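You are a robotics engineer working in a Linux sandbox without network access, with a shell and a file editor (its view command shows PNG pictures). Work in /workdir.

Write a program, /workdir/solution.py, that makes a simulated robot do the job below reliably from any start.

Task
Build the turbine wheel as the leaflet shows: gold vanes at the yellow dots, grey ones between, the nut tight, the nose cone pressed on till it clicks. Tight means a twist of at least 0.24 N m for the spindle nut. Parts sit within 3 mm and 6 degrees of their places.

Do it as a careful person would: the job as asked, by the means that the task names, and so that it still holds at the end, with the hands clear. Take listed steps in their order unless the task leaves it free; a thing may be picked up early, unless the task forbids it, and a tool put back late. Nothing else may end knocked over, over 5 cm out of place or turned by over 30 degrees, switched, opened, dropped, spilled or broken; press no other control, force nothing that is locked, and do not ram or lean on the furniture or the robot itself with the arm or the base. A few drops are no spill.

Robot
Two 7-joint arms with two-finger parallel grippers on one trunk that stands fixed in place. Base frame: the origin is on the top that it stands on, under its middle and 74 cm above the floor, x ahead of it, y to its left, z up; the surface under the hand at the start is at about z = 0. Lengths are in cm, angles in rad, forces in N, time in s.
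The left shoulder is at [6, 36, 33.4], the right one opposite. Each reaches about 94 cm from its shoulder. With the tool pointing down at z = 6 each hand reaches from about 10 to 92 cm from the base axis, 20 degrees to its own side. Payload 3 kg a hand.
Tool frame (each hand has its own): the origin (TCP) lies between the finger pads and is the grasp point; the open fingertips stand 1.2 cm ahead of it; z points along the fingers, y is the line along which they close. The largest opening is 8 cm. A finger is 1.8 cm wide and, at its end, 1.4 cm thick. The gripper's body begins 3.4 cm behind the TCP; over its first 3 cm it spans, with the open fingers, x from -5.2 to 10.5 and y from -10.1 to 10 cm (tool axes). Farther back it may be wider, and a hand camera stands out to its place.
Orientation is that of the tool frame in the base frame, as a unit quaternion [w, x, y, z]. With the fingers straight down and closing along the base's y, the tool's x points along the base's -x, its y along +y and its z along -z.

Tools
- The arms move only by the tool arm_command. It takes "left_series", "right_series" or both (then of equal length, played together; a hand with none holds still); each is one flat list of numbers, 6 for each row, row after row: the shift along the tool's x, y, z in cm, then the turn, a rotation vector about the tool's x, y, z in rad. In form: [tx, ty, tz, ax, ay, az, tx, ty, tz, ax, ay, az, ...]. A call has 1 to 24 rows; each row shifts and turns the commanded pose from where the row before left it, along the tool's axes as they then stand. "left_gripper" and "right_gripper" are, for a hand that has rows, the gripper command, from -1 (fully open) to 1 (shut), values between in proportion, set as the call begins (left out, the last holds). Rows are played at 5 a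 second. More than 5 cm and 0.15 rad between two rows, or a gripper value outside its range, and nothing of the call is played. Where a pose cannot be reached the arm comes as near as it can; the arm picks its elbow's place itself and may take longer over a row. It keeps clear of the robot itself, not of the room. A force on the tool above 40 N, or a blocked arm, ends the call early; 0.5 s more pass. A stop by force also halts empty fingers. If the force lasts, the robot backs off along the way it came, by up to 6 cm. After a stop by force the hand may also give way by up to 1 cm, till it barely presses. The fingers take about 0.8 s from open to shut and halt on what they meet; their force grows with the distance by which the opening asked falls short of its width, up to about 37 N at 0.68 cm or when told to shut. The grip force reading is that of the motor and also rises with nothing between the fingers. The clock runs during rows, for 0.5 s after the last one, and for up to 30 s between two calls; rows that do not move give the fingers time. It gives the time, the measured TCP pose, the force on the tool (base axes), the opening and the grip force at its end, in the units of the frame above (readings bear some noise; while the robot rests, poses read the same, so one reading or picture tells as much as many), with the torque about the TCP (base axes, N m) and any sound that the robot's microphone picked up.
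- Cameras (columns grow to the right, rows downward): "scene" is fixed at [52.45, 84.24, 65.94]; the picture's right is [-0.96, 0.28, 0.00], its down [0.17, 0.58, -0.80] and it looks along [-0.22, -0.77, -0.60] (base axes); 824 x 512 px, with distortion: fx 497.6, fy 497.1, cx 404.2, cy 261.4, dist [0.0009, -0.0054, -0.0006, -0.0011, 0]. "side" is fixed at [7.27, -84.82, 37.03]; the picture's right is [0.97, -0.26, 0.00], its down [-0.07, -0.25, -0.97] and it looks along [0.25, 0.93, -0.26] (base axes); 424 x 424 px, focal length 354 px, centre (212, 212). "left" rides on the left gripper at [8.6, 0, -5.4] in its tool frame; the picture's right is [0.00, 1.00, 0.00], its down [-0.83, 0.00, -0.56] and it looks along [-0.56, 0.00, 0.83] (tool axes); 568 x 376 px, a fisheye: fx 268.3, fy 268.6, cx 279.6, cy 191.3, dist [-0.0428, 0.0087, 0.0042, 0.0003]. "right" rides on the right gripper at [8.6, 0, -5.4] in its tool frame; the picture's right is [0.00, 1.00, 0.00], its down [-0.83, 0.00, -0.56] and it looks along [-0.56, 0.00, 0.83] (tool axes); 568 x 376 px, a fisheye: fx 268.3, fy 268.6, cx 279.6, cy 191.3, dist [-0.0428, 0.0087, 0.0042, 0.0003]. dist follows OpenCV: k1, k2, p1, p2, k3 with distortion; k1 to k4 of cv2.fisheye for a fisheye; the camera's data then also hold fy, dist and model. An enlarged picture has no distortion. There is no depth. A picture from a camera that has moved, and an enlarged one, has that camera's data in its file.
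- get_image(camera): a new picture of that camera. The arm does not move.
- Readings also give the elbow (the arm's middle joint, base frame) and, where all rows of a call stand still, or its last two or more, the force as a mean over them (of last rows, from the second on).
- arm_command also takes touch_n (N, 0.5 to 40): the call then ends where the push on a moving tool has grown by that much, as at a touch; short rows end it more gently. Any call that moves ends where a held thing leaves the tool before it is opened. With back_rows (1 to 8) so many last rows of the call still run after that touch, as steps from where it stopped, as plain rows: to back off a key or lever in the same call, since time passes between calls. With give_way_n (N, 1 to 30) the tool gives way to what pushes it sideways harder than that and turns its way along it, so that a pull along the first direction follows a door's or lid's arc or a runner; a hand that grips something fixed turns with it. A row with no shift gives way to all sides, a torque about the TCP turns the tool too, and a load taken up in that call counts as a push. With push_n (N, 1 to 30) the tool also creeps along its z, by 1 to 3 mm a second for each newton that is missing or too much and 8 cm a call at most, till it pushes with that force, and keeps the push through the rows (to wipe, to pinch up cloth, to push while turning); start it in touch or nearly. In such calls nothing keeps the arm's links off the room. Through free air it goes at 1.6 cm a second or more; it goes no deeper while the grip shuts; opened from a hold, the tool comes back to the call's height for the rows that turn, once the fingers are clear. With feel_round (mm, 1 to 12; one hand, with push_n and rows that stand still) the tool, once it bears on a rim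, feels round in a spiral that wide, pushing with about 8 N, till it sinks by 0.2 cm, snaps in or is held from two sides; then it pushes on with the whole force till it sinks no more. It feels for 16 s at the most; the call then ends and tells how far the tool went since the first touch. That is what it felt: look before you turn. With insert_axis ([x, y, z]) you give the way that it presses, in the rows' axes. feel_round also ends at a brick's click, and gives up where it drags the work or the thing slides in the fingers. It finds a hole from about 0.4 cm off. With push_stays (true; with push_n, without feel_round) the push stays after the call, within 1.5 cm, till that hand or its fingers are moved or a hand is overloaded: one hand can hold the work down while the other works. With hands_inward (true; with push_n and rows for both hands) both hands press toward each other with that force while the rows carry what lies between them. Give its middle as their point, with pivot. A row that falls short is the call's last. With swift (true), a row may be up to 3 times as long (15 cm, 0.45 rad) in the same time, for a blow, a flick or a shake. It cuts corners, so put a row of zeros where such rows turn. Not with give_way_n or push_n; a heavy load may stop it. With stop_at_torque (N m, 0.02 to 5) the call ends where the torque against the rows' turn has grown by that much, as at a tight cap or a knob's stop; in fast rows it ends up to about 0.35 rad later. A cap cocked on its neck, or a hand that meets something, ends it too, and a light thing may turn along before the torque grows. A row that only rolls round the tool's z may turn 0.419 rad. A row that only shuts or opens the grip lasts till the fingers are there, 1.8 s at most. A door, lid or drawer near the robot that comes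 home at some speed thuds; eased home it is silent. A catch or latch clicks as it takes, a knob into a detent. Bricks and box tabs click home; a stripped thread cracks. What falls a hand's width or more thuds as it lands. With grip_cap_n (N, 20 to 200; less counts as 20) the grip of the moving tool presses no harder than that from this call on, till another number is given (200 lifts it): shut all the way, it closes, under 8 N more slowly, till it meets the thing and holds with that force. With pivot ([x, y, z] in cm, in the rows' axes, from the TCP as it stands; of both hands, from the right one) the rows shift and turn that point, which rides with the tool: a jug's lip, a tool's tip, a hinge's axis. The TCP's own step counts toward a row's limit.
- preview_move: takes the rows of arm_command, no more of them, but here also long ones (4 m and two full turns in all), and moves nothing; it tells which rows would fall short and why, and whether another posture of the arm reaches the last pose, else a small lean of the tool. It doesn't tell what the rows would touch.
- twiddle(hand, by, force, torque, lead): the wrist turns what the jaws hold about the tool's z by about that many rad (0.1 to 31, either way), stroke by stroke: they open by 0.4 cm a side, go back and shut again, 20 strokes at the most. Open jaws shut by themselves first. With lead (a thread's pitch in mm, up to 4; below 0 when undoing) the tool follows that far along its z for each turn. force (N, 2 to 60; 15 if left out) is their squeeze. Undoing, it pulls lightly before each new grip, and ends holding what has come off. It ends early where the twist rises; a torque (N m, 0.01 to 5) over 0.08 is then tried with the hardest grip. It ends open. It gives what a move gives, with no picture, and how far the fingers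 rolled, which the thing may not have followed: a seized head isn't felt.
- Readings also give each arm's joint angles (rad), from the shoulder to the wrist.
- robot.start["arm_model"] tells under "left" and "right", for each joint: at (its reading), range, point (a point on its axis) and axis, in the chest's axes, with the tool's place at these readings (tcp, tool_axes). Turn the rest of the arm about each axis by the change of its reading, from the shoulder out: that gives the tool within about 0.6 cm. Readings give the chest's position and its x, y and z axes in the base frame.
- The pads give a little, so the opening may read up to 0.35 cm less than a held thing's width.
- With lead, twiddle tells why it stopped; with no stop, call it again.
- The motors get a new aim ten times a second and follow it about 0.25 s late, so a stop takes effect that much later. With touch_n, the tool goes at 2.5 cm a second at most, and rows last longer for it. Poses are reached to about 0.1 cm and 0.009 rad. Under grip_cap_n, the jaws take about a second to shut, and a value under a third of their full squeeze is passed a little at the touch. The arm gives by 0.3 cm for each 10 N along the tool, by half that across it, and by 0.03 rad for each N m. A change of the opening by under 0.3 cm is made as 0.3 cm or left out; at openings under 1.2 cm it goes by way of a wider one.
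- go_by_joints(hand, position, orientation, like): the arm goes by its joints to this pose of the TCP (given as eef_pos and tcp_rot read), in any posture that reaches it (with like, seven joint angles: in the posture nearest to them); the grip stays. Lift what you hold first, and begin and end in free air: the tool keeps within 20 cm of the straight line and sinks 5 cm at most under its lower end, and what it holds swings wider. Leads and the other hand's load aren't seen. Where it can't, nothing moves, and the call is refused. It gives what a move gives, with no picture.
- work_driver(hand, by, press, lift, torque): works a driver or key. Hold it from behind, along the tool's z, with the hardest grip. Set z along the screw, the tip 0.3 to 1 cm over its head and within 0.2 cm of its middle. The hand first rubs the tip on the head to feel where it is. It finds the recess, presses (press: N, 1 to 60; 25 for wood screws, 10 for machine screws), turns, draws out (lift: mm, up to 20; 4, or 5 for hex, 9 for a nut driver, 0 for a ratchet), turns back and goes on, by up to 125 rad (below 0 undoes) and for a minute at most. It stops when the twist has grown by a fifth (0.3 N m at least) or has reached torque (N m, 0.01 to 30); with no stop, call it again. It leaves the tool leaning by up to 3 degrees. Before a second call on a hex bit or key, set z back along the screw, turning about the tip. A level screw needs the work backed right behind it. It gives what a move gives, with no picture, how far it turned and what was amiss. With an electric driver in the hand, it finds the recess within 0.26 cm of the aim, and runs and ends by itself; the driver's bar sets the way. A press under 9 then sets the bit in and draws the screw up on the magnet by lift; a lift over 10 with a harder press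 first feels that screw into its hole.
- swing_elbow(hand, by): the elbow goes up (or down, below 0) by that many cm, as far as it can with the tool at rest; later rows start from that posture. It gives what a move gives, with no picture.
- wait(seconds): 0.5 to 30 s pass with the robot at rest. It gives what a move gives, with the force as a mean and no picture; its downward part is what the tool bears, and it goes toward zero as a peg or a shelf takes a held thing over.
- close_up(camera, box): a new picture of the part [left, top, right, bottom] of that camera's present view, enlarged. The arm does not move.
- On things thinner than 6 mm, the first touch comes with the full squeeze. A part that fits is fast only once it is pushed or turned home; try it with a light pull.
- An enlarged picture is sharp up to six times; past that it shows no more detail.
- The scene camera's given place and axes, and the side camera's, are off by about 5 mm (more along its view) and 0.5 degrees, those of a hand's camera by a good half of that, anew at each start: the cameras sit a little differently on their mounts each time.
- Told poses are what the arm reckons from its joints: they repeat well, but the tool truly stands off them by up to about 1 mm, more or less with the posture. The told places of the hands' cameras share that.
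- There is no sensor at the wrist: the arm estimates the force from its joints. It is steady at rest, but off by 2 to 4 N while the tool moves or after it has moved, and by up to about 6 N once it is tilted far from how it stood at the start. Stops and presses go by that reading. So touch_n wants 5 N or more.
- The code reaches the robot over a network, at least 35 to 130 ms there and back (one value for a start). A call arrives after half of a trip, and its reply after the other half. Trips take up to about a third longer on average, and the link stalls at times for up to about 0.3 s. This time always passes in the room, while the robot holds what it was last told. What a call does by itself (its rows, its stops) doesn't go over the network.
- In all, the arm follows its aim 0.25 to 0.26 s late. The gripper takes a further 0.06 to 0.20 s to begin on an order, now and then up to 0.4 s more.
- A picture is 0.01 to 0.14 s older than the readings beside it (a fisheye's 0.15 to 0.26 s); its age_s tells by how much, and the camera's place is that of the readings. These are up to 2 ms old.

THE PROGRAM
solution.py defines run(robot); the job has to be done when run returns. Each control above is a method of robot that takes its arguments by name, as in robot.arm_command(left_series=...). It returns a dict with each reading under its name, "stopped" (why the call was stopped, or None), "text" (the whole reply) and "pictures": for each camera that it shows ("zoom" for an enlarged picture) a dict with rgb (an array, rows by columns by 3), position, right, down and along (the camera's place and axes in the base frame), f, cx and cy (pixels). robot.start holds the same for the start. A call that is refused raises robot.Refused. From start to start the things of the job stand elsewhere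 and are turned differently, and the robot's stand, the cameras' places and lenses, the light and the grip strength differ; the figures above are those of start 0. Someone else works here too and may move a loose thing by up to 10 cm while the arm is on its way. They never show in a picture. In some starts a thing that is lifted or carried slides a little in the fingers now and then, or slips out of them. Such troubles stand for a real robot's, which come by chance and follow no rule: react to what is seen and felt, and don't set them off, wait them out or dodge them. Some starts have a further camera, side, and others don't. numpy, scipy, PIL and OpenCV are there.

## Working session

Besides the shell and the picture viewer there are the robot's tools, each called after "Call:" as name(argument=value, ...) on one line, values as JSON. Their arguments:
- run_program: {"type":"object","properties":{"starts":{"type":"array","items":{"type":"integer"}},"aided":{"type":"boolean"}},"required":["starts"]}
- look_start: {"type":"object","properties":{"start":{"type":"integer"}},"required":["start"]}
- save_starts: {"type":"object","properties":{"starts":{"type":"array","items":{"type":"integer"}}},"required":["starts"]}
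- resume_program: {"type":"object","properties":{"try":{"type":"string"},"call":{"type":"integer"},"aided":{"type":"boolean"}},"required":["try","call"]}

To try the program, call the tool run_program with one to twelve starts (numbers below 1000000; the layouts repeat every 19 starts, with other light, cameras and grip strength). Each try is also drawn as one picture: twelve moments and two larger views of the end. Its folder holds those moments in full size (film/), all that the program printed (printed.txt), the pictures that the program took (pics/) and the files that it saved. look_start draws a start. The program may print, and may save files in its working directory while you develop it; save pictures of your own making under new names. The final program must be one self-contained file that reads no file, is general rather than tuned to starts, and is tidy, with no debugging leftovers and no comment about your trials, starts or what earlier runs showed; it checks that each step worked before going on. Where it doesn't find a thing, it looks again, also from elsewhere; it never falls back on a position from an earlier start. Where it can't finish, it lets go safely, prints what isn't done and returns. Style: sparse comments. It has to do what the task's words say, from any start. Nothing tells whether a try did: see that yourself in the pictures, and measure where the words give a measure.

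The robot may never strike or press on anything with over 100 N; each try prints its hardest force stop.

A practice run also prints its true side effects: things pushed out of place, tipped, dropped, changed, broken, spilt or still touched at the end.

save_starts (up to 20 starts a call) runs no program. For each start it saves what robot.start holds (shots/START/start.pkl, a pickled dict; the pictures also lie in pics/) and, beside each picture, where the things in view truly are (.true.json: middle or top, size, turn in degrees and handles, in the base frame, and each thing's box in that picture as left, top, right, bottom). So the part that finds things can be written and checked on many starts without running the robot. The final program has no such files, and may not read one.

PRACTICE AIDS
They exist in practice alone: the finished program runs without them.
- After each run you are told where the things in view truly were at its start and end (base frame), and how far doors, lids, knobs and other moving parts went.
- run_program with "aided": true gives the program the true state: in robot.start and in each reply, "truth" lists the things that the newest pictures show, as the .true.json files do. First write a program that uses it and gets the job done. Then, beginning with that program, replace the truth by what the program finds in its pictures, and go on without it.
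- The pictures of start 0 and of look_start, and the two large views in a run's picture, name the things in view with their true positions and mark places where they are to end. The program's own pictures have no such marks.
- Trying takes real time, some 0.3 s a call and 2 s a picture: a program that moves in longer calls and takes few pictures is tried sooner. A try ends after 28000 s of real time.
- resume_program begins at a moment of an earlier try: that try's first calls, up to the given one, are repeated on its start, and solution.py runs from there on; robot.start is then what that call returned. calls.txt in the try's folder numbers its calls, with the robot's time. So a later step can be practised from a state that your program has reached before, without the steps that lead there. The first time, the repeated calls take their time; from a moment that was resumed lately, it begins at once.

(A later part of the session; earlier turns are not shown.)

```bash
cd /workdir && wc -l src/*.py dev/*.py && cat src/a_geom.py src/b_parts.py
```

```text
  166 src/a_geom.py
   99 src/b_parts.py
   92 src/c_arm.py
   89 src/d_space.py
   18 src/e_vision.py
  199 src/f_hand.py
   50 dev/base0.py
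   49 dev/exp_base.py
   24 dev/f1.py
   37 dev/f2.py
   51 dev/f3.py
    8 dev/f4.py
   12 dev/f5.py
   83 dev/fitdev.py
   28 dev/lay.py
   15 dev/mont.py
   14 dev/t1.py
   28 dev/t_survey.py
   31 dev/util.py
 1093 total
"""Builds the turbine wheel: sleeve, disc, gold vanes, grey vanes, cover, washer, nut, nose cone.

Lengths are in cm. A pose is a 4 x 4 matrix. All looking is done with the hand cameras, by
fitting the edges of a model of each part to enlarged pictures.
"""
from collections import namedtuple
from itertools import product

import cv2
import numpy as np
from scipy.sparse.csgraph import shortest_path
from scipy.spatial.distance import cdist
from scipy.spatial.transform import Rotation

PI = np.pi


def pose(p=(0, 0, 0), turn=(0, 0, 0)):
    T = np.eye(4)
    T[:3, :3] = Rotation.from_rotvec(turn).as_matrix()
    T[:3, 3] = p
    return T


def flat(x, y, z=0.0, yaw=0.0):
    return pose((x, y, z), (0, 0, yaw))


def downward(yaw, pitch=0.0):
    """A tool that points down with its camera side toward yaw, that side lifted by pitch."""
    return flat(0, 0, 0, yaw) @ pose(turn=(PI, 0, 0)) @ pose(turn=(0, pitch, 0))


def inv(T):
    out = np.eye(4)
    out[:3, :3] = T[:3, :3].T
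    out[:3, 3] = -T[:3, :3].T @ T[:3, 3]
    return out


def apply(T, P):
    return np.asarray(P, float) @ T[:3, :3].T + T[:3, 3]


def turn_of(T):
    return Rotation.from_matrix(T[:3, :3]).as_rotvec()


def yaw_of(T):
    return np.arctan2(T[1, 0], T[0, 0])


def tilt_of(T):
    return np.arccos(np.clip(T[2, 2], -1, 1))


def wrap(a, period=2 * PI):
    return (a + period / 2) % period - period / 2


def norm(v):
    return np.linalg.norm(v, axis=-1)


def raised(T, dz):
    return pose((0, 0, dz)) @ T


def polygon(r, n, phase=0.0):
    a = phase + 2 * PI * np.arange(n) / n
    return np.c_[r * np.cos(a), r * np.sin(a)]


def level(points, z):
    return np.c_[points, np.full(len(points), z)]


def rectangle(x0, x1, y0, y1):
    return np.array([[x0, y0], [x1, y0], [x1, y1], [x0, y1]], float)


def along(a, b, gap):
    """Points between a and b about gap apart, and the line's direction at each."""
    a, b = np.array(a, float), np.array(b, float)
    n = max(1, int(round(norm(b - a) / gap)) - 1)
    return a + np.outer((np.arange(n) + 1) / (n + 1), b - a), np.tile((b - a) / norm(b - a), (n, 1))


class Shape:
    """A part's visible edges as sample points, its solids, and points on its skin to keep clear of."""

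    def __init__(self, gap):
        self.gap = gap
        self.points, self.tangents, self.skin = np.zeros((3, 0, 3))
        self.flanks, self.prisms, self.tubes, self.hulls = [], [], [], []

    def add(self, points, tangents):
        self.points = np.vstack([self.points, points])
        self.tangents = np.vstack([self.tangents, tangents])

    def line(self, a, b):
        self.add(*along(a, b, self.gap))

    def loop(self, corners, z):
        for a, b in zip(corners, np.roll(corners, -1, 0)):
            self.line([*a, z], [*b, z])

    def circle(self, r, z, centre=(0, 0)):
        c = polygon(1, max(12, int(2 * PI * r / self.gap)))
        self.add(level(r * c + centre, z), level(c[:, ::-1] * [-1, 1], 0))

    def prism(self, corners, z0, z1, edges=True):
        ahead = np.roll(corners, -1, 0)
        n = (ahead - corners)[:, ::-1] * [1, -1] / norm(ahead - corners)[:, None]
        self.prisms.append((np.vstack([level(n, 0), [0, 0, 1], [0, 0, -1]]), np.r_[(n * corners).sum(1), z1, -z0]))
        self.hulls.append(np.vstack([level(corners, z0), level(corners, z1)]))
        rim = np.vstack([corners] + [along(a, b, 0.7)[0] for a, b in zip(corners, ahead) if norm(b - a) > 1])
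        self.skin = np.vstack([self.skin] + [level(rim, z) for z in np.linspace(z0, z1, 2 + int(z1 - z0))])
        if edges:
            self.loop(corners, z0)
            self.loop(corners, z1)
            for c in corners:
                self.line([*c, z0], [*c, z1])

    def tube(self, bore, r, z0, z1, rims=(0, 1), top=None):
        """A turned solid of radius r, tapering to the radius top if that is given."""
        top = top or r
        self.tubes.append((bore, top, z0, z1))
        self.hulls.append(np.vstack([level(polygon(r, 24), z0), level(polygon(top, 24), z1)]))
        for radius, z in np.linspace((r, z0), (top, z1), 2 + int(z1 - z0)):
            self.skin = np.vstack([self.skin, level(polygon(radius, 3 + int(8 * radius)), z)])
        for i in rims:
            self.circle((r, top)[i], (z0, z1)[i])
        if z1 - z0 > 0.5:
            self.flanks.append((r, z0, top, z1))

    def hides(self, P, eye, margin=-0.004):
        """Which of the points P lie behind a solid, seen from eye (both in the part's frame)."""
        D = eye - P
        t0 = 0.04 / norm(D)
        hidden = np.zeros(len(P), bool)
        with np.errstate(divide='ignore', invalid='ignore'):
            for A, b in self.prisms:
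                slope, room = D @ A.T + 1e-12, b + margin - P @ A.T
                t = room / slope
                enter = np.maximum(np.where(slope < 0, t, -np.inf).max(1), t0)
                hidden |= enter < np.minimum(np.where(slope > 0, t, np.inf).min(1), 1)
            for bore, r, z0, z1 in self.tubes:
                ta, tb = (z0 - margin - P[:, 2]) / D[:, 2], (z1 + margin - P[:, 2]) / D[:, 2]
                lo, hi = np.maximum(np.minimum(ta, tb), t0), np.minimum(np.maximum(ta, tb), 1)
                mid = np.clip(-(P[:, :2] * D[:, :2]).sum(1) / ((D[:, :2] ** 2).sum(1) + 1e-12), lo, hi)
                near, first, last = (norm(P[:, :2] + t[:, None] * D[:, :2]) for t in (mid, lo, hi))
                hidden |= (lo < hi) & (near < r + margin) & (np.maximum(first, last) > bore - margin)
        return hidden

    def visible(self, eye):
        parts = [(self.points, self.tangents)]
        rho, phi = np.hypot(eye[0], eye[1]), np.arctan2(eye[1], eye[0])
        for r0, z0, r1, z1 in self.flanks:
            c = (r0 + (r1 - r0) / (z1 - z0) * (eye[2] - z0)) / max(rho, 1e-6)
            for a in (phi + np.arccos(c), phi - np.arccos(c)) if abs(c) < 1 else ():
                u = np.array([np.cos(a), np.sin(a)])
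                parts.append(along([*(r0 * u), z0], [*(r1 * u), z1], self.gap))
        P, T = np.vstack([p for p, _ in parts]), np.vstack([t for _, t in parts])
        keep = ~self.hides(P, eye)
        return P[keep], T[keep]


def stand_shape():
    s = Shape(0.25)
    s.tube(0, 6.49, 0, 1.04)
    s.tube(0, 1.875, 1.04, 3.97)
    s.prism(polygon(1.09, 6), 3.97, 9.28)
    s.tube(0, 0.595, 9.5, 12.45, rims=())
    s.tube(0, 0.4, 12.6, 13.55, rims=())
    for screw in polygon(5.21, 3, PI):
        s.circle(0.168, 1.52, screw)
    return s


def ring_shape(bore, r, height):
    s = Shape(0.16)
    s.tube(bore, r, 0, height)
    s.circle(bore + 0.1, height)
    s.circle(bore + 0.1, 0)
    return s


def disc_shape():
    s = Shape(0.25)
    s.tube(0, 5.59, 0, 0.3)
    s.tube(1.0, 1.69, 0.3, 4.12, rims=(1,))
    s.loop(polygon(1.13, 6, PI / 6), 4.12)
    s.loop(polygon(3.31, 12, PI / 12), 2.53)
    s.loop(polygon(4.10, 12, PI / 12), 2.53)
    s.tubes.append((3.25, 3.96, 0.3, 2.53))
    s.hulls.append(level(polygon(5.1, 12, PI / 12), 2.53))
    s.skin = np.vstack([s.skin, level(polygon(3.3, 24), 2.53)])
    for dot in polygon(3.61, 6):
        s.circle(0.325, 2.53, dot)
    for k in range(12):
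        turn = flat(0, 0, 0, (2 * k + 1) * PI / 12)[:2, :2].T
        foot = np.array([[4.095, -0.385], [5.107, -0.99], [5.2, 0], [5.107, 0.99], [4.095, 0.385]]) @ turn
        s.prism(foot, 0.3, 2.39, edges=False)
        s.loop(np.array([[4.192, -0.33], [5.026, -0.826], [5.11, 0], [5.026, 0.826], [4.192, 0.33]]) @ turn, 2.53)
        for i in (1, 3):
            s.line([*foot[i], 0.3], [*foot[i], 2.39])
    return s


def vane_shape():
    s = Shape(0.2)
    s.prism(np.array([[-2.73, -0.636], [-1.515, -0.31], [-1.515, 0.31], [-2.73, 0.636]]), 0.03, 2.17)
    s.prism(rectangle(-1.515, -1.25, -1.145, 1.145), 0.03, 2.17)
    s.prism(np.array([[-1.25, -0.45], [2.44, -0.65], [2.44, 0.65], [-1.25, 0.45]]), 0.2, 2.0, edges=False)
    s.prism(rectangle(2.44, 2.75, -1.3, 1.3), 0.03, 2.17)
    return s


def cover_shape():
    s = Shape(0.25)
    s.tube(1.78, 5.4, 0, 0.3, rims=(1,))
    s.tube(1.78, 2.4, 0.3, 1.9)
    s.circle(1.78, 1.9)
    return s


def cone_shape():
    s = Shape(0.14)
    s.tube(0, 1.8, 0, 1.2, rims=(0,))
    s.tube(0, 1.8, 1.2, 2.35, rims=(), top=1.49)
    s.tube(0, 1.49, 2.35, 3.45, rims=(), top=0.88)
    s.tube(0, 0.88, 3.45, 4.15, rims=(1,), top=0.28)
    return s


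class Kind:
    """A kind of part. Its frame has z up along the spindle and the origin on its underside."""

    def __init__(self, name, colour, shape, count=1):
        self.name, self.colour, self.shape, self.count = name, colour, shape, count
        self.low, self.high = shape.skin.min(0), shape.skin.max(0)
        self.middle = np.array([0, 0, self.high[2] / 2])
        self.radius = norm(shape.skin - self.middle).max()


STAND = Kind('stand', 'blue', stand_shape())
SLEEVE = Kind('sleeve', 'gold', ring_shape(1.145, 1.885, 1.6))
DISC = Kind('disc', 'grey', disc_shape())
GOLD = Kind('gold vane', 'gold', vane_shape(), count=6)
GREY = Kind('grey vane', 'grey', vane_shape(), count=6)
COVER = Kind('cover plate', 'grey', cover_shape())
WASHER = Kind('washer', 'grey', ring_shape(0.64, 2.2, 0.9))
NUT = Kind('nut', 'grey', ring_shape(0.63, 1.78, 1.42))
CONE = Kind('nose cone', 'red', cone_shape())
ORDER = (SLEEVE, DISC, GOLD, GREY, COVER, WASHER, NUT, CONE)


class Thing:
    def __init__(self, kind, place):
        self.kind, self.place = kind, place

    @property
    def middle(self):
        return apply(self.place, self.kind.middle)
```

```bash
cd /workdir && cat src/c_arm.py src/d_space.py src/e_vision.py
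```

```text
def signed_angle(a, b, axis):
    return np.arctan2((np.cross(a, b) * axis).sum(-1), (a * b).sum(-1))


def spun(v, axis, a):
    """v turned by a about an axis that is square to it."""
    return v * np.cos(a)[..., None] + np.cross(axis, v) * np.sin(a)[..., None]


class Arm:
    """Closed-form kinematics of one arm, in the joint angles that the robot reports."""
    UPPER, FORE, CRANK, WRIST, TOOL = 31.6, 38.4, 8.25, 8.8, 20.7

    def __init__(self, name, start):
        model = start['arm_model'][name]
        self.name = name
        self.shoulder = np.add(model['point'][0], start['chest position'])
        self.side = np.sign(self.shoulder[1])
        self.limits = np.array(model['range'])
        self.sign = np.array([-self.side, 1, -self.side, 1, -self.side, 1, -self.side])

    def frames(self, q):
        """Tool pose, and the points and axes of the links, for any array of postures."""
        q = np.moveaxis(np.asarray(q, float) * self.sign, -1, 0)
        up = np.zeros(q.shape[1:] + (3,)) + [0, 0, 1]
        a2 = spun(np.array([0, 1.0, 0]), up, q[0])
        upper = spun(up, a2, q[1])
        a4 = spun(a2, upper, q[2])
        fore = spun(upper, a4, q[3])
        a6 = spun(a4, fore, q[4])
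        z = spun(fore, a6, q[5])
        out = np.cross(z, a6)
        elbow = self.shoulder + self.UPPER * upper + self.CRANK * np.cross(a4, upper)
        wrist = elbow - self.CRANK * np.cross(a4, fore) + self.FORE * fore
        y = spun(a6, z, q[6])
        T = np.zeros(q.shape[1:] + (4, 4))
        T[..., :3, :] = np.stack([np.cross(y, z), y, z, wrist + self.WRIST * out + self.TOOL * z], -1)
        T[..., 3, 3] = 1
        return T, dict(a2=a2, upper=upper, a4=a4, elbow=elbow, fore=fore, wrist=wrist, a6=a6, out=out)

    def tool(self, q):
        return self.frames(q)[0]

    def postures(self, T, q7):
        """All postures within the joint limits that reach T with one of the wrist rolls q7."""
        q7 = np.tile(q7, 4)
        bend, flip = np.repeat([[1, -1, 1, -1], [1, 1, -1, -1]], len(q7) // 4, 1)
        z, up = T[:3, 2], np.array([0, 0, 1.0])
        a6 = spun(T[:3, 1], z, -q7 * self.sign[6])
        out = np.cross(z, a6)
        w = T[:3, 3] - self.TOOL * z - self.WRIST * out - self.shoulder
        d = norm(w)
        la, lb = np.hypot(self.UPPER, self.CRANK), np.hypot(self.FORE, self.CRANK)
        ka, kb = np.arctan2(self.CRANK, self.UPPER), np.arctan2(self.CRANK, self.FORE)
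        with np.errstate(invalid='ignore', divide='ignore'):
            q4 = PI + ka + kb - np.arccos((la ** 2 + lb ** 2 - d ** 2) / (2 * la * lb))
            lean = np.arccos((lb ** 2 + d ** 2 - la ** 2) / (2 * lb * d)) + kb
            wo, wz = (w * out).sum(1), w @ z
            phi = np.arctan2(wz, wo) + bend * np.arccos(d * np.cos(lean) / np.hypot(wo, wz))
            fore = out * np.cos(phi)[:, None] + z * np.sin(phi)[:, None]
            a4 = np.cross(w, fore)
            a4 /= norm(a4)[:, None]
            upper = spun(fore, a4, -q4)
            a2 = np.cross(up, upper) * flip[:, None]
            a2 /= norm(a2)[:, None]
            q = np.c_[np.arctan2(-a2[:, 0], a2[:, 1]), signed_angle(up, upper, a2), signed_angle(a2, a4, upper), q4,
                      signed_angle(a4, a6, fore), wrap(signed_angle(fore, z, a6) - 1.3) + 1.3, q7 * self.sign[6]]
        q *= self.sign
        return q[self.slack(q) > 0]

    def slack(self, q):
        return np.minimum(q - self.limits[:, 0], self.limits[:, 1] - q).min(-1)

    def strain(self, q):
        """How unnatural a posture is, or how near a joint's end."""
        return np.abs(q) @ [0.15, 0, 0.5, 0, 0.3, 0, 0] + 6 * np.maximum(0.35 - self.slack(q), 0)

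    def balls(self, q):
        """Balls (x, y, z, r) round the links: shoulder and upper arm, elbow, forearm and wrist, hand."""
        T, f = self.frames(q)
        x, y, z, tcp = np.moveaxis(T[..., :3, :], -1, 0)
        shoulder, elbow, wrist = self.shoulder, f['elbow'], f['wrist']
        centres = [shoulder + 7 * f['a2'], shoulder - 7 * f['a2'], shoulder + 11 * f['upper'],
                   shoulder + 21 * f['upper'], elbow + 5.5 * f['a4'], elbow - 5.5 * f['a4'],
                   wrist - 26 * f['fore'], wrist - 17 * f['fore'] + 4 * f['a6'], wrist - 9 * f['fore'] + 7 * f['a6'],
                   wrist + 7.5 * f['a6'], wrist, tcp - 22 * z, tcp - 15 * z,
                   tcp - 7 * z + 7 * y, tcp - 7 * z - 7 * y, tcp - 7 * z + 8 * x, tcp - 2 * z]
        radii = [6.2, 6.2, 6.2, 6.2, 6, 6, 6, 5, 4.5, 5.5, 5.5, 5.5, 5, 4, 4, 3, 4]
        centres = np.stack(centres, -2)
        return np.concatenate([centres, np.broadcast_to(radii, centres.shape[:-1])[..., None]], -1)


def finger_boxes(opening):
    """Boxes (x0, y0, z0, x1, y1, z1) round the fingers, in the tool frame."""
    one = np.array([[-0.95, 0, -0.6, 0.95, 1.45, 1.2], [-1, 0.4, -1.3, 1, 2, -0.1], [-1.1, 0.9, -3.4, 1.1, 2.7, -1]])
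    one[:, [1, 4]] += opening / 2
    return np.vstack([one, one[:, [0, 4, 2, 3, 1, 5]] * [1, -1, 1, 1, -1, 1]])


HAND_BOXES = np.array([[-1.7, -10.4, -5, 1.7, 10.4, -3.4], [-3, -10.4, -11, 3, 10.4, -5],
                       [-5.3, -1.8, -8.3, -2.5, 1.8, -4.6], [6.9, -1.4, -8.6, 10.8, 1.4, -4.6],
                       [2.5, -0.9, -10, 7, 0.9, -6.5], [-4.5, -9.2, -17, 4.5, 4.5, -11]])
CORNERS = np.array(list(product((0, 3), (1, 4), (2, 5))))


def hand_boxes(opening, load=None):
    """Boxes round the whole hand, and round what it holds (a Thing placed in the tool frame)."""
    boxes = [finger_boxes(opening), HAND_BOXES]
    if load:
        skin = apply(load.place, load.kind.shape.skin)
        boxes.append(np.r_[skin.min(0), skin.max(0)])
    return np.vstack(boxes)


def box_gap(T, boxes, balls, far=3.0):
    """Least gap, up to far, between the boxes at any of the tool poses T and the balls."""
    T = T.reshape(-1, 4, 4)
    balls = balls[cdist(balls[:, :3], T[:, :3, 3]).min(1) < 24 + balls[:, 3]]
    local = (balls[:, :3] - T[:, None, :3, 3]) @ T[:, :3, :3]
    pad = balls[:, 3:] + far
    near = ((local > boxes[:, :3].min(0) - pad) & (local < boxes[:, 3:].max(0) + pad)).all(-1)
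    p = local[near][:, None]
    d = np.maximum(boxes[:, :3] - p, p - boxes[:, 3:])
    gaps = (norm(np.maximum(d, 0)) + np.minimum(d.max(-1), 0)).min(1) - balls[np.nonzero(near)[1], 3]
    return gaps.min(initial=far)


def ball_gap(sets, balls):
    """Least gap between each set of balls and the other balls."""
    own = sets.reshape(-1, 4)
    gaps = (cdist(own[:, :3], balls[:, :3]) - balls[:, 3]).min(1, initial=99) - own[:, 3]
    return gaps.reshape(sets.shape[:-1]).min(-1)


def in_the_way(a, b, balls):
    s = np.clip((balls[:, :3] - a) @ (b - a) / norm(b - a) ** 2, 0, 1)
    return (norm(a + np.outer(s, b - a) - balls[:, :3]) < balls[:, 3]).any()


class Room:
    """What is known to stand where. The balls round the robot's body include the gap that it keeps from itself."""
    LEAFLET = (42, 16, 26)
    MAST = [[-2, 0, 3, 5.5], [-2, 4, 11, 4.5], [-2, -4, 11, 4.5], [-4, 0, 19, 4], [-6, 0, 26, 4], [-9, 0, 34, 4]]
    COLUMN = [[-8, 0, 2, 11], [0, 0, 0, 10.5], [0, 0, 6.5, 10.5], [0, 0, 14, 8], [0, 0, 20, 8], [0, 0, 27, 8],
              [0, 0, 33.4, 8]]

    def __init__(self, shoulders):
        self.body = np.vstack([self.MAST] + [np.add(self.COLUMN, [x, y, 0, 0]) for x, y, _ in shoulders])
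        self.built, self.loose = [], []
        self.leaflet = np.zeros((0, 4))
        self.floor, self.wall = self.LEAFLET[2], 64.0

    def set_leaflet(self, foot):
        """foot: the middle of its lower edge, x pointing the way it leans."""
        width, lean, height = self.LEAFLET
        sheet = [[0.8 + s * lean, y, s * height] for s in np.linspace(0, 1, 16) for y in np.linspace(-width / 2, width / 2, 22)]
        self.leaflet = level(apply(foot, sheet), 1.5)
        self.floor, self.wall = 0.0, foot[0, 3] + lean + 2

    def scenery(self, without=None):
        skins = [apply(t.place, t.kind.shape.skin) for t in self.built + self.loose if t is not without]
        return np.vstack([self.leaflet] + [level(skin, 0.0) for skin in skins])

    def hand_gap(self, T, boxes, scenery):
        """The hand's gap from the table, the wall and the things on the table."""
        T = T.reshape(-1, 4, 4)
        corners = boxes[:, CORNERS].reshape(-1, 3) @ T[:, :3, :3].transpose(0, 2, 1) + T[:, None, :3, 3]
        scenery = scenery[scenery[:, 2] + scenery[:, 3] > corners[..., 2].min() - 3]
        return min(corners[..., 2].min() - self.floor + 0.15, self.wall - corners[..., 0].max(), box_gap(T, boxes, scenery))

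    def link_gap(self, arm, q):
        """For each posture, the gap that the links keep beyond what they need."""
        balls = arm.balls(q)
        links = balls[..., 4:13, :]
        tall = np.vstack([self.leaflet[::3]] + [[*t.middle[:2], 9, 8] for t in self.built[:1]])
        own = norm(balls[..., :4, None, :3] - balls[..., None, 9:, :3]) - balls[..., :4, None, 3] - balls[..., None, 9:, 3]
        return np.min([ball_gap(links, self.body), ball_gap(links, tall) - 2.5, own.min((-1, -2)) - 1,
                       (links[..., 2] - links[..., 3]).min(-1) - self.floor - 3,
                       self.wall - (links[..., 0] + links[..., 3]).max(-1)], 0)


MOUNT = pose((8.6, 0, -5.4))
MOUNT[:3, :3] = Rotation.from_matrix([[0, -0.8268, -0.5625], [1, 0, 0], [0, -0.5625, 0.8268]]).as_matrix()
FISHEYE_F, FISHEYE_CENTRE = 266.0, np.array([279.6, 191.3])
SIGHT = np.array([-np.sin(0.38), 0, np.cos(0.38)])


class View:
    """An enlarged picture of a hand's camera."""

    def __init__(self, picture, hand):
        self.rgb, self.f = picture['rgb'], picture['f']
        self.centre = np.array([picture['cx'], picture['cy']])
        axes = Rotation.from_matrix(np.c_[picture['right'], picture['down'], picture['along']]).as_matrix()
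        self.tool = pose(hand.tool[:3, 3])
        self.tool[:3, :3] = axes @ MOUNT[:3, :3].T
        self.hand, self.opening = hand, hand.opening
```

```bash
cd /workdir && cat src/f_hand.py dev/t_survey.py
```

```text
class Setback(Exception):
    """A step did not work; it can be tried again."""


Reach = namedtuple('Reach', 'cost hand posture park')
ROLLS = np.arange(-3.6, 2.06, 0.025)
PARKS = [np.array([turn - out, -0.4, -turn, 2.25, -0.35 * np.sin(turn), 1.0, -0.8])
         for out in (1.25, 1.7) for turn in (0.0, 0.5, -0.5, 1.0, -1.0, 1.5)]
WIDE, FINE = 1.5, 0.25


class Hand:
    """One arm with its gripper and camera."""

    def __init__(self, name, robot):
        self.name, self.robot = name, robot
        self.arm = Arm(name, robot.start)
        self.room = self.other = self.load = self.table_tint = None
        self.mount = MOUNT
        self.park, self.shunned = None, np.zeros((0, 7))
        self.random = np.random.default_rng(0)
        self.read(robot.start)
        self.aim, self.settled = self.tool, True

    def read(self, reply):
        w, x, y, z = reply[self.name + '_tcp_rot']
        self.tool = pose(reply[self.name + '_eef_pos'], Rotation.from_quat([x, y, z, w]).as_rotvec())
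        self.q = np.array(reply[self.name + '_joint angles'])
        self.opening = reply[self.name + '_opening']
        self.force, self.twist = np.array(reply[self.name + '_force']), reply[self.name + '_ft_torque'][2]

    def call(self, control, **arguments):
        reply = getattr(self.robot, control)(**arguments)
        self.read(reply)
        self.settled = control == 'wait'
        return reply

    def rows(self, goal, step, rest=0):
        shift, turn = goal[:3, 3] - self.aim[:3, 3], turn_of(inv(self.aim) @ goal)
        n = int(np.clip(np.ceil(max(norm(shift) / step, norm(turn) / 0.13)), 1, 24 - rest))
        rows = [np.r_[(self.aim @ pose(turn=turn * i / n))[:3, :3].T @ shift, turn] / n for i in range(n)]
        return {self.name + '_series': np.ravel(rows + [np.zeros(6)] * rest).tolist()}

    def can_slide(self, goal):
        return 'every row is in reach' in self.robot.preview_move(**self.rows(goal, 2))['text']

    def slide(self, goal, step=3.0, rest=0, **options):
        """A straight move. Rows count from the commanded pose, which is kept in aim."""
        start = self.aim
        reply = self.call('arm_command', **self.rows(goal, step, rest), **options)
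        self.aim = goal
        if "on the row's line" in (reply['stopped'] or ''):
            line = goal[:3, 3] - start[:3, 3]
            s = np.clip((self.tool[:3, 3] - start[:3, 3]) @ line / max(line @ line, 1e-9), 0, 1)
            self.aim = pose(start[:3, 3] + s * line, turn_of(start @ pose(turn=s * turn_of(inv(start) @ goal))))
        elif reply['stopped']:
            self.aim = self.tool
        return reply

    def jaws(self, width):
        """Opens to this width; 0 grips with the full force."""
        reply = self.call('arm_command', **{self.name + '_series': [0] * 6, self.name + '_gripper': 1 - min(width, 8) / 4})
        if reply['stopped']:
            self.aim = self.tool
        return reply

    def look(self, point, radius):
        """An enlarged picture of the ball of this radius round a point."""
        if not self.settled:
            self.call('wait', seconds=0.5)
        x, y, z = apply(inv(self.tool @ self.mount), point)
        centre = FISHEYE_CENTRE + FISHEYE_F * np.arctan2(np.hypot(x, y), z) * np.array([x, y]) / max(np.hypot(x, y), 1e-6)
        half = np.clip(FISHEYE_F * np.arctan2(radius, norm([x, y, z])), 48, 140)
        centre = np.clip(centre, half, np.array([568, 376]) - half)
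        box = np.r_[centre - half, centre + half].round().astype(int).tolist()
        return View(self.robot.close_up(camera=self.name, box=box)['pictures']['zoom'], self)

    def other_balls(self, park):
        return self.other.arm.balls(park) + [0, 0, 0, 2]

    def reach(self, path, boxes, scenery, hover_boxes=None):
        """The best posture at the first pose of a straight path, and a place for the other arm; or None."""
        path, room = np.array(path), self.room
        high = self.arm.postures(path[0], ROLLS)
        low = self.arm.postures(path[-1], ROLLS) if len(path) > 1 else high
        if not len(high) or not len(low) or box_gap(path, boxes, room.body) < 0:
            return None
        if room.hand_gap(path, boxes, scenery) < FINE:
            return None
        if room.hand_gap(path[0], boxes if hover_boxes is None else hover_boxes, scenery) < WIDE:
            return None
        jump = cdist(high, low, 'chebyshev')
        pairs = np.stack([high, low[jump.argmin(1)]], 1)
        cost = self.arm.strain(pairs).mean(1) + 0.5 * jump.min(1) + 0.05 * np.abs(high - self.q).sum(1)
        usable = (jump.min(1) < 0.8) & (self.arm.slack(pairs).min(1) > 0.06)
        usable &= cdist(high, self.shunned, 'chebyshev').min(1, initial=9) > 0.3
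        pairs, cost = pairs[usable], cost[usable]
        if len(pairs):
            cost = np.where(room.link_gap(self.arm, pairs).min(1) > 0, cost, np.inf)
        if not np.isfinite(cost).any():
            return None
        links, best = self.arm.balls(pairs)[:, :, :13], None
        for park in sorted(PARKS, key=lambda p: p is not self.other.park):
            others = self.other_balls(park)
            total = np.where(ball_gap(links, others).min(1) > 0.5, cost, np.inf) + 0.2 * (park is not self.other.park)
            if total.min() < (best.cost if best else np.inf) and box_gap(path, boxes, others) > 0:
                best = Reach(total.min(), self, pairs[total.argmin(), 0], park)
            if best and best.cost <= cost.min() + 0.2:
                break
        return best

    def vantage(self, point, distance, pitches, yaws):
        """The best posture from which the camera has a free view of a point."""
        boxes, scenery, found = hand_boxes(8, self.load), self.room.scenery(), []
        for pitch, yaw in product(pitches, yaws):
            T = downward(yaw, pitch)
            eye = point - distance * apply(T, SIGHT)
            T[:3, 3] = eye - apply(T, MOUNT[:3, 3])
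            if not in_the_way(eye, point, np.vstack([self.room.body - [0, 0, 0, 1.5], self.room.leaflet])):
                found.append(self.reach([T], boxes, scenery))
        return min(filter(None, found), key=lambda r: r.cost, default=None)

    def route(self, goal, barred):
        """Postures that lead to the goal by straight lines in joint space, clear of everything."""
        room, arm = self.room, self.arm
        boxes, scenery, others = hand_boxes(self.opening, self.load), room.scenery(), self.other_balls(self.other.q)

        def gap(a, b):
            q = np.linspace(a, b, 2 + int(np.abs(b - a) @ [25, 25, 25, 25, 15, 15, 5]))
            T = arm.tool(q)
            return min(room.link_gap(arm, q).min(), ball_gap(arm.balls(q)[:, :13], others).min(),
                       box_gap(T, boxes, np.vstack([room.body, others])), room.hand_gap(T, boxes, scenery) - WIDE)

        nodes, verdicts = [self.q, goal], {}
        ends = [min(0, gap(q, q)) - 0.1 for q in nodes]
        for stage in range(8):
            weights = cdist(nodes, nodes, 'chebyshev') + 0.3 * cdist(nodes, nodes, 'cityblock') + 0.3
            while True:
                for (i, j), clear in verdicts.items():
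                    weights[i, j] = weights[i, j] if clear else np.inf
                before = shortest_path(weights, indices=0, return_predecessors=True)[1]
                if before[1] < 0:
                    break
                chain = [1]
                while chain[0]:
                    chain.insert(0, before[chain[0]])
                for i, j in zip(chain, chain[1:]):
                    if (i, j) not in verdicts:
                        need = min([0] + [ends[k] for k in (i, j) if k < 2])
                        refused = any(np.allclose([nodes[i], nodes[j]], edge, atol=0.02) for edge in barred)
                        verdicts[i, j] = not refused and gap(nodes[i], nodes[j]) > need
                if all(verdicts[edge] for edge in zip(chain, chain[1:])):
                    return [nodes[i] for i in chain[1:]]
            for s, height in product((0, 0.5, 1), (room.floor + 21, room.floor + 31)):
                q = self.q + s * (goal - self.q) + self.random.normal(0, 0.1 * stage, 7)
                T = pose([*self.random.normal(0, 2 * stage, 2), 0]) @ arm.tool(q)
                T[2, 3] = max(T[2, 3], height)
                options = arm.postures(T, ROLLS)
                options = options[arm.slack(options) > 0.1]
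                if len(options):
                    q = options[norm(options - q).argmin()]
                    nodes += [q] if gap(q, q) > 0 else []
        raise Setback(f'no free way for the {self.name} arm')

    def hop(self, q):
        """Long swings are halved, so that the robot has no reason to pick a way of its own."""
        tcp = self.arm.tool(np.linspace(self.q, q, 9))[:, :3, 3]
        if norm(tcp - np.linspace(tcp[0], tcp[-1], 9)).max() > 14 or tcp[:, 2].min() < tcp[[0, -1], 2].min() - 3.5:
            self.hop((self.q + q) / 2)
        T = self.arm.tool(q)
        x, y, z, w = Rotation.from_matrix(T[:3, :3]).as_quat()
        reply = self.call('go_by_joints', hand=self.name, position=T[:3, 3].tolist(), orientation=[w, x, y, z], like=q.tolist())
        self.aim = self.tool if reply['stopped'] else T
        if reply['stopped']:
            raise Setback(reply['stopped'])

    def travel(self, goal):
        self.park, barred = None, []
        for _ in range(4):
            q = goal
            try:
                for q in self.route(goal, barred):
                    self.hop(q)
                return
            except self.robot.Refused:
                barred.append([self.q, q])
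        self.shunned = np.vstack([self.shunned, goal])
        raise Setback(f'the robot finds no way for the {self.name} arm')

    def go_park(self, park):
        if park is not self.park:
            self.travel(park)
            self.park = park

    def go(self, reach):
        self.other.go_park(reach.park)
        self.travel(reach.posture)


import pickle,time
np.set_printoptions(precision=2,suppress=True,linewidth=170)
def run(robot):
    hands=[Hand(n,robot) for n in('left','right')]
    room=Room([h.arm.shoulder for h in hands])
    for h,o in zip(hands,hands[::-1]): h.room,h.other=room,o
    out=[]
    for p in [(42,0),(42,30),(16,22),(36,58),(12,56),(42,-30),(16,-22),(36,-56),(12,-56),(16,0)]:
        t0=time.process_time()
        P=np.array([*p,0.]); best=None
        for pitch in (0.38,0.15,0.6,-0.1,0.8):
            c=[h.vantage(P,46,[pitch],np.arange(12)*PI/6) for h in hands]
            c=[r for r in c if r]
            if c: best=min(c,key=lambda r:r.cost+0.3*(r.hand.park is not None)); break
        if not best: print(p,'none'); continue
        t1=time.process_time()
        try: best.hand.go(best)
        except Setback as e: print(p,e); continue
        v=best.hand.look(P,23)
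        print(p,best.hand.name,pitch,round(best.cost,2),best.posture,best.hand.q-best.posture,'t',round(t1-t0,2),round(time.process_time()-t1,2))
        out.append(dict(hand=best.hand.name,rgb=v.rgb,f=v.f,centre=v.centre,tool=v.tool,opening=v.opening,aim=P))
    pickle.dump(out,open('views.pkl','wb'))
    for box in ([100,100,400,200],[-20,-20,100,100]):
        try: z=robot.close_up(camera='left',box=box)['pictures']['zoom']; print(z['rgb'].shape,z['f'],z['cx'],z['cy'])
        except robot.Refused as e: print(e)
    hands[0].jaws(0); print('grip',robot.wait(seconds=0.5)['left_finger_force'])
```

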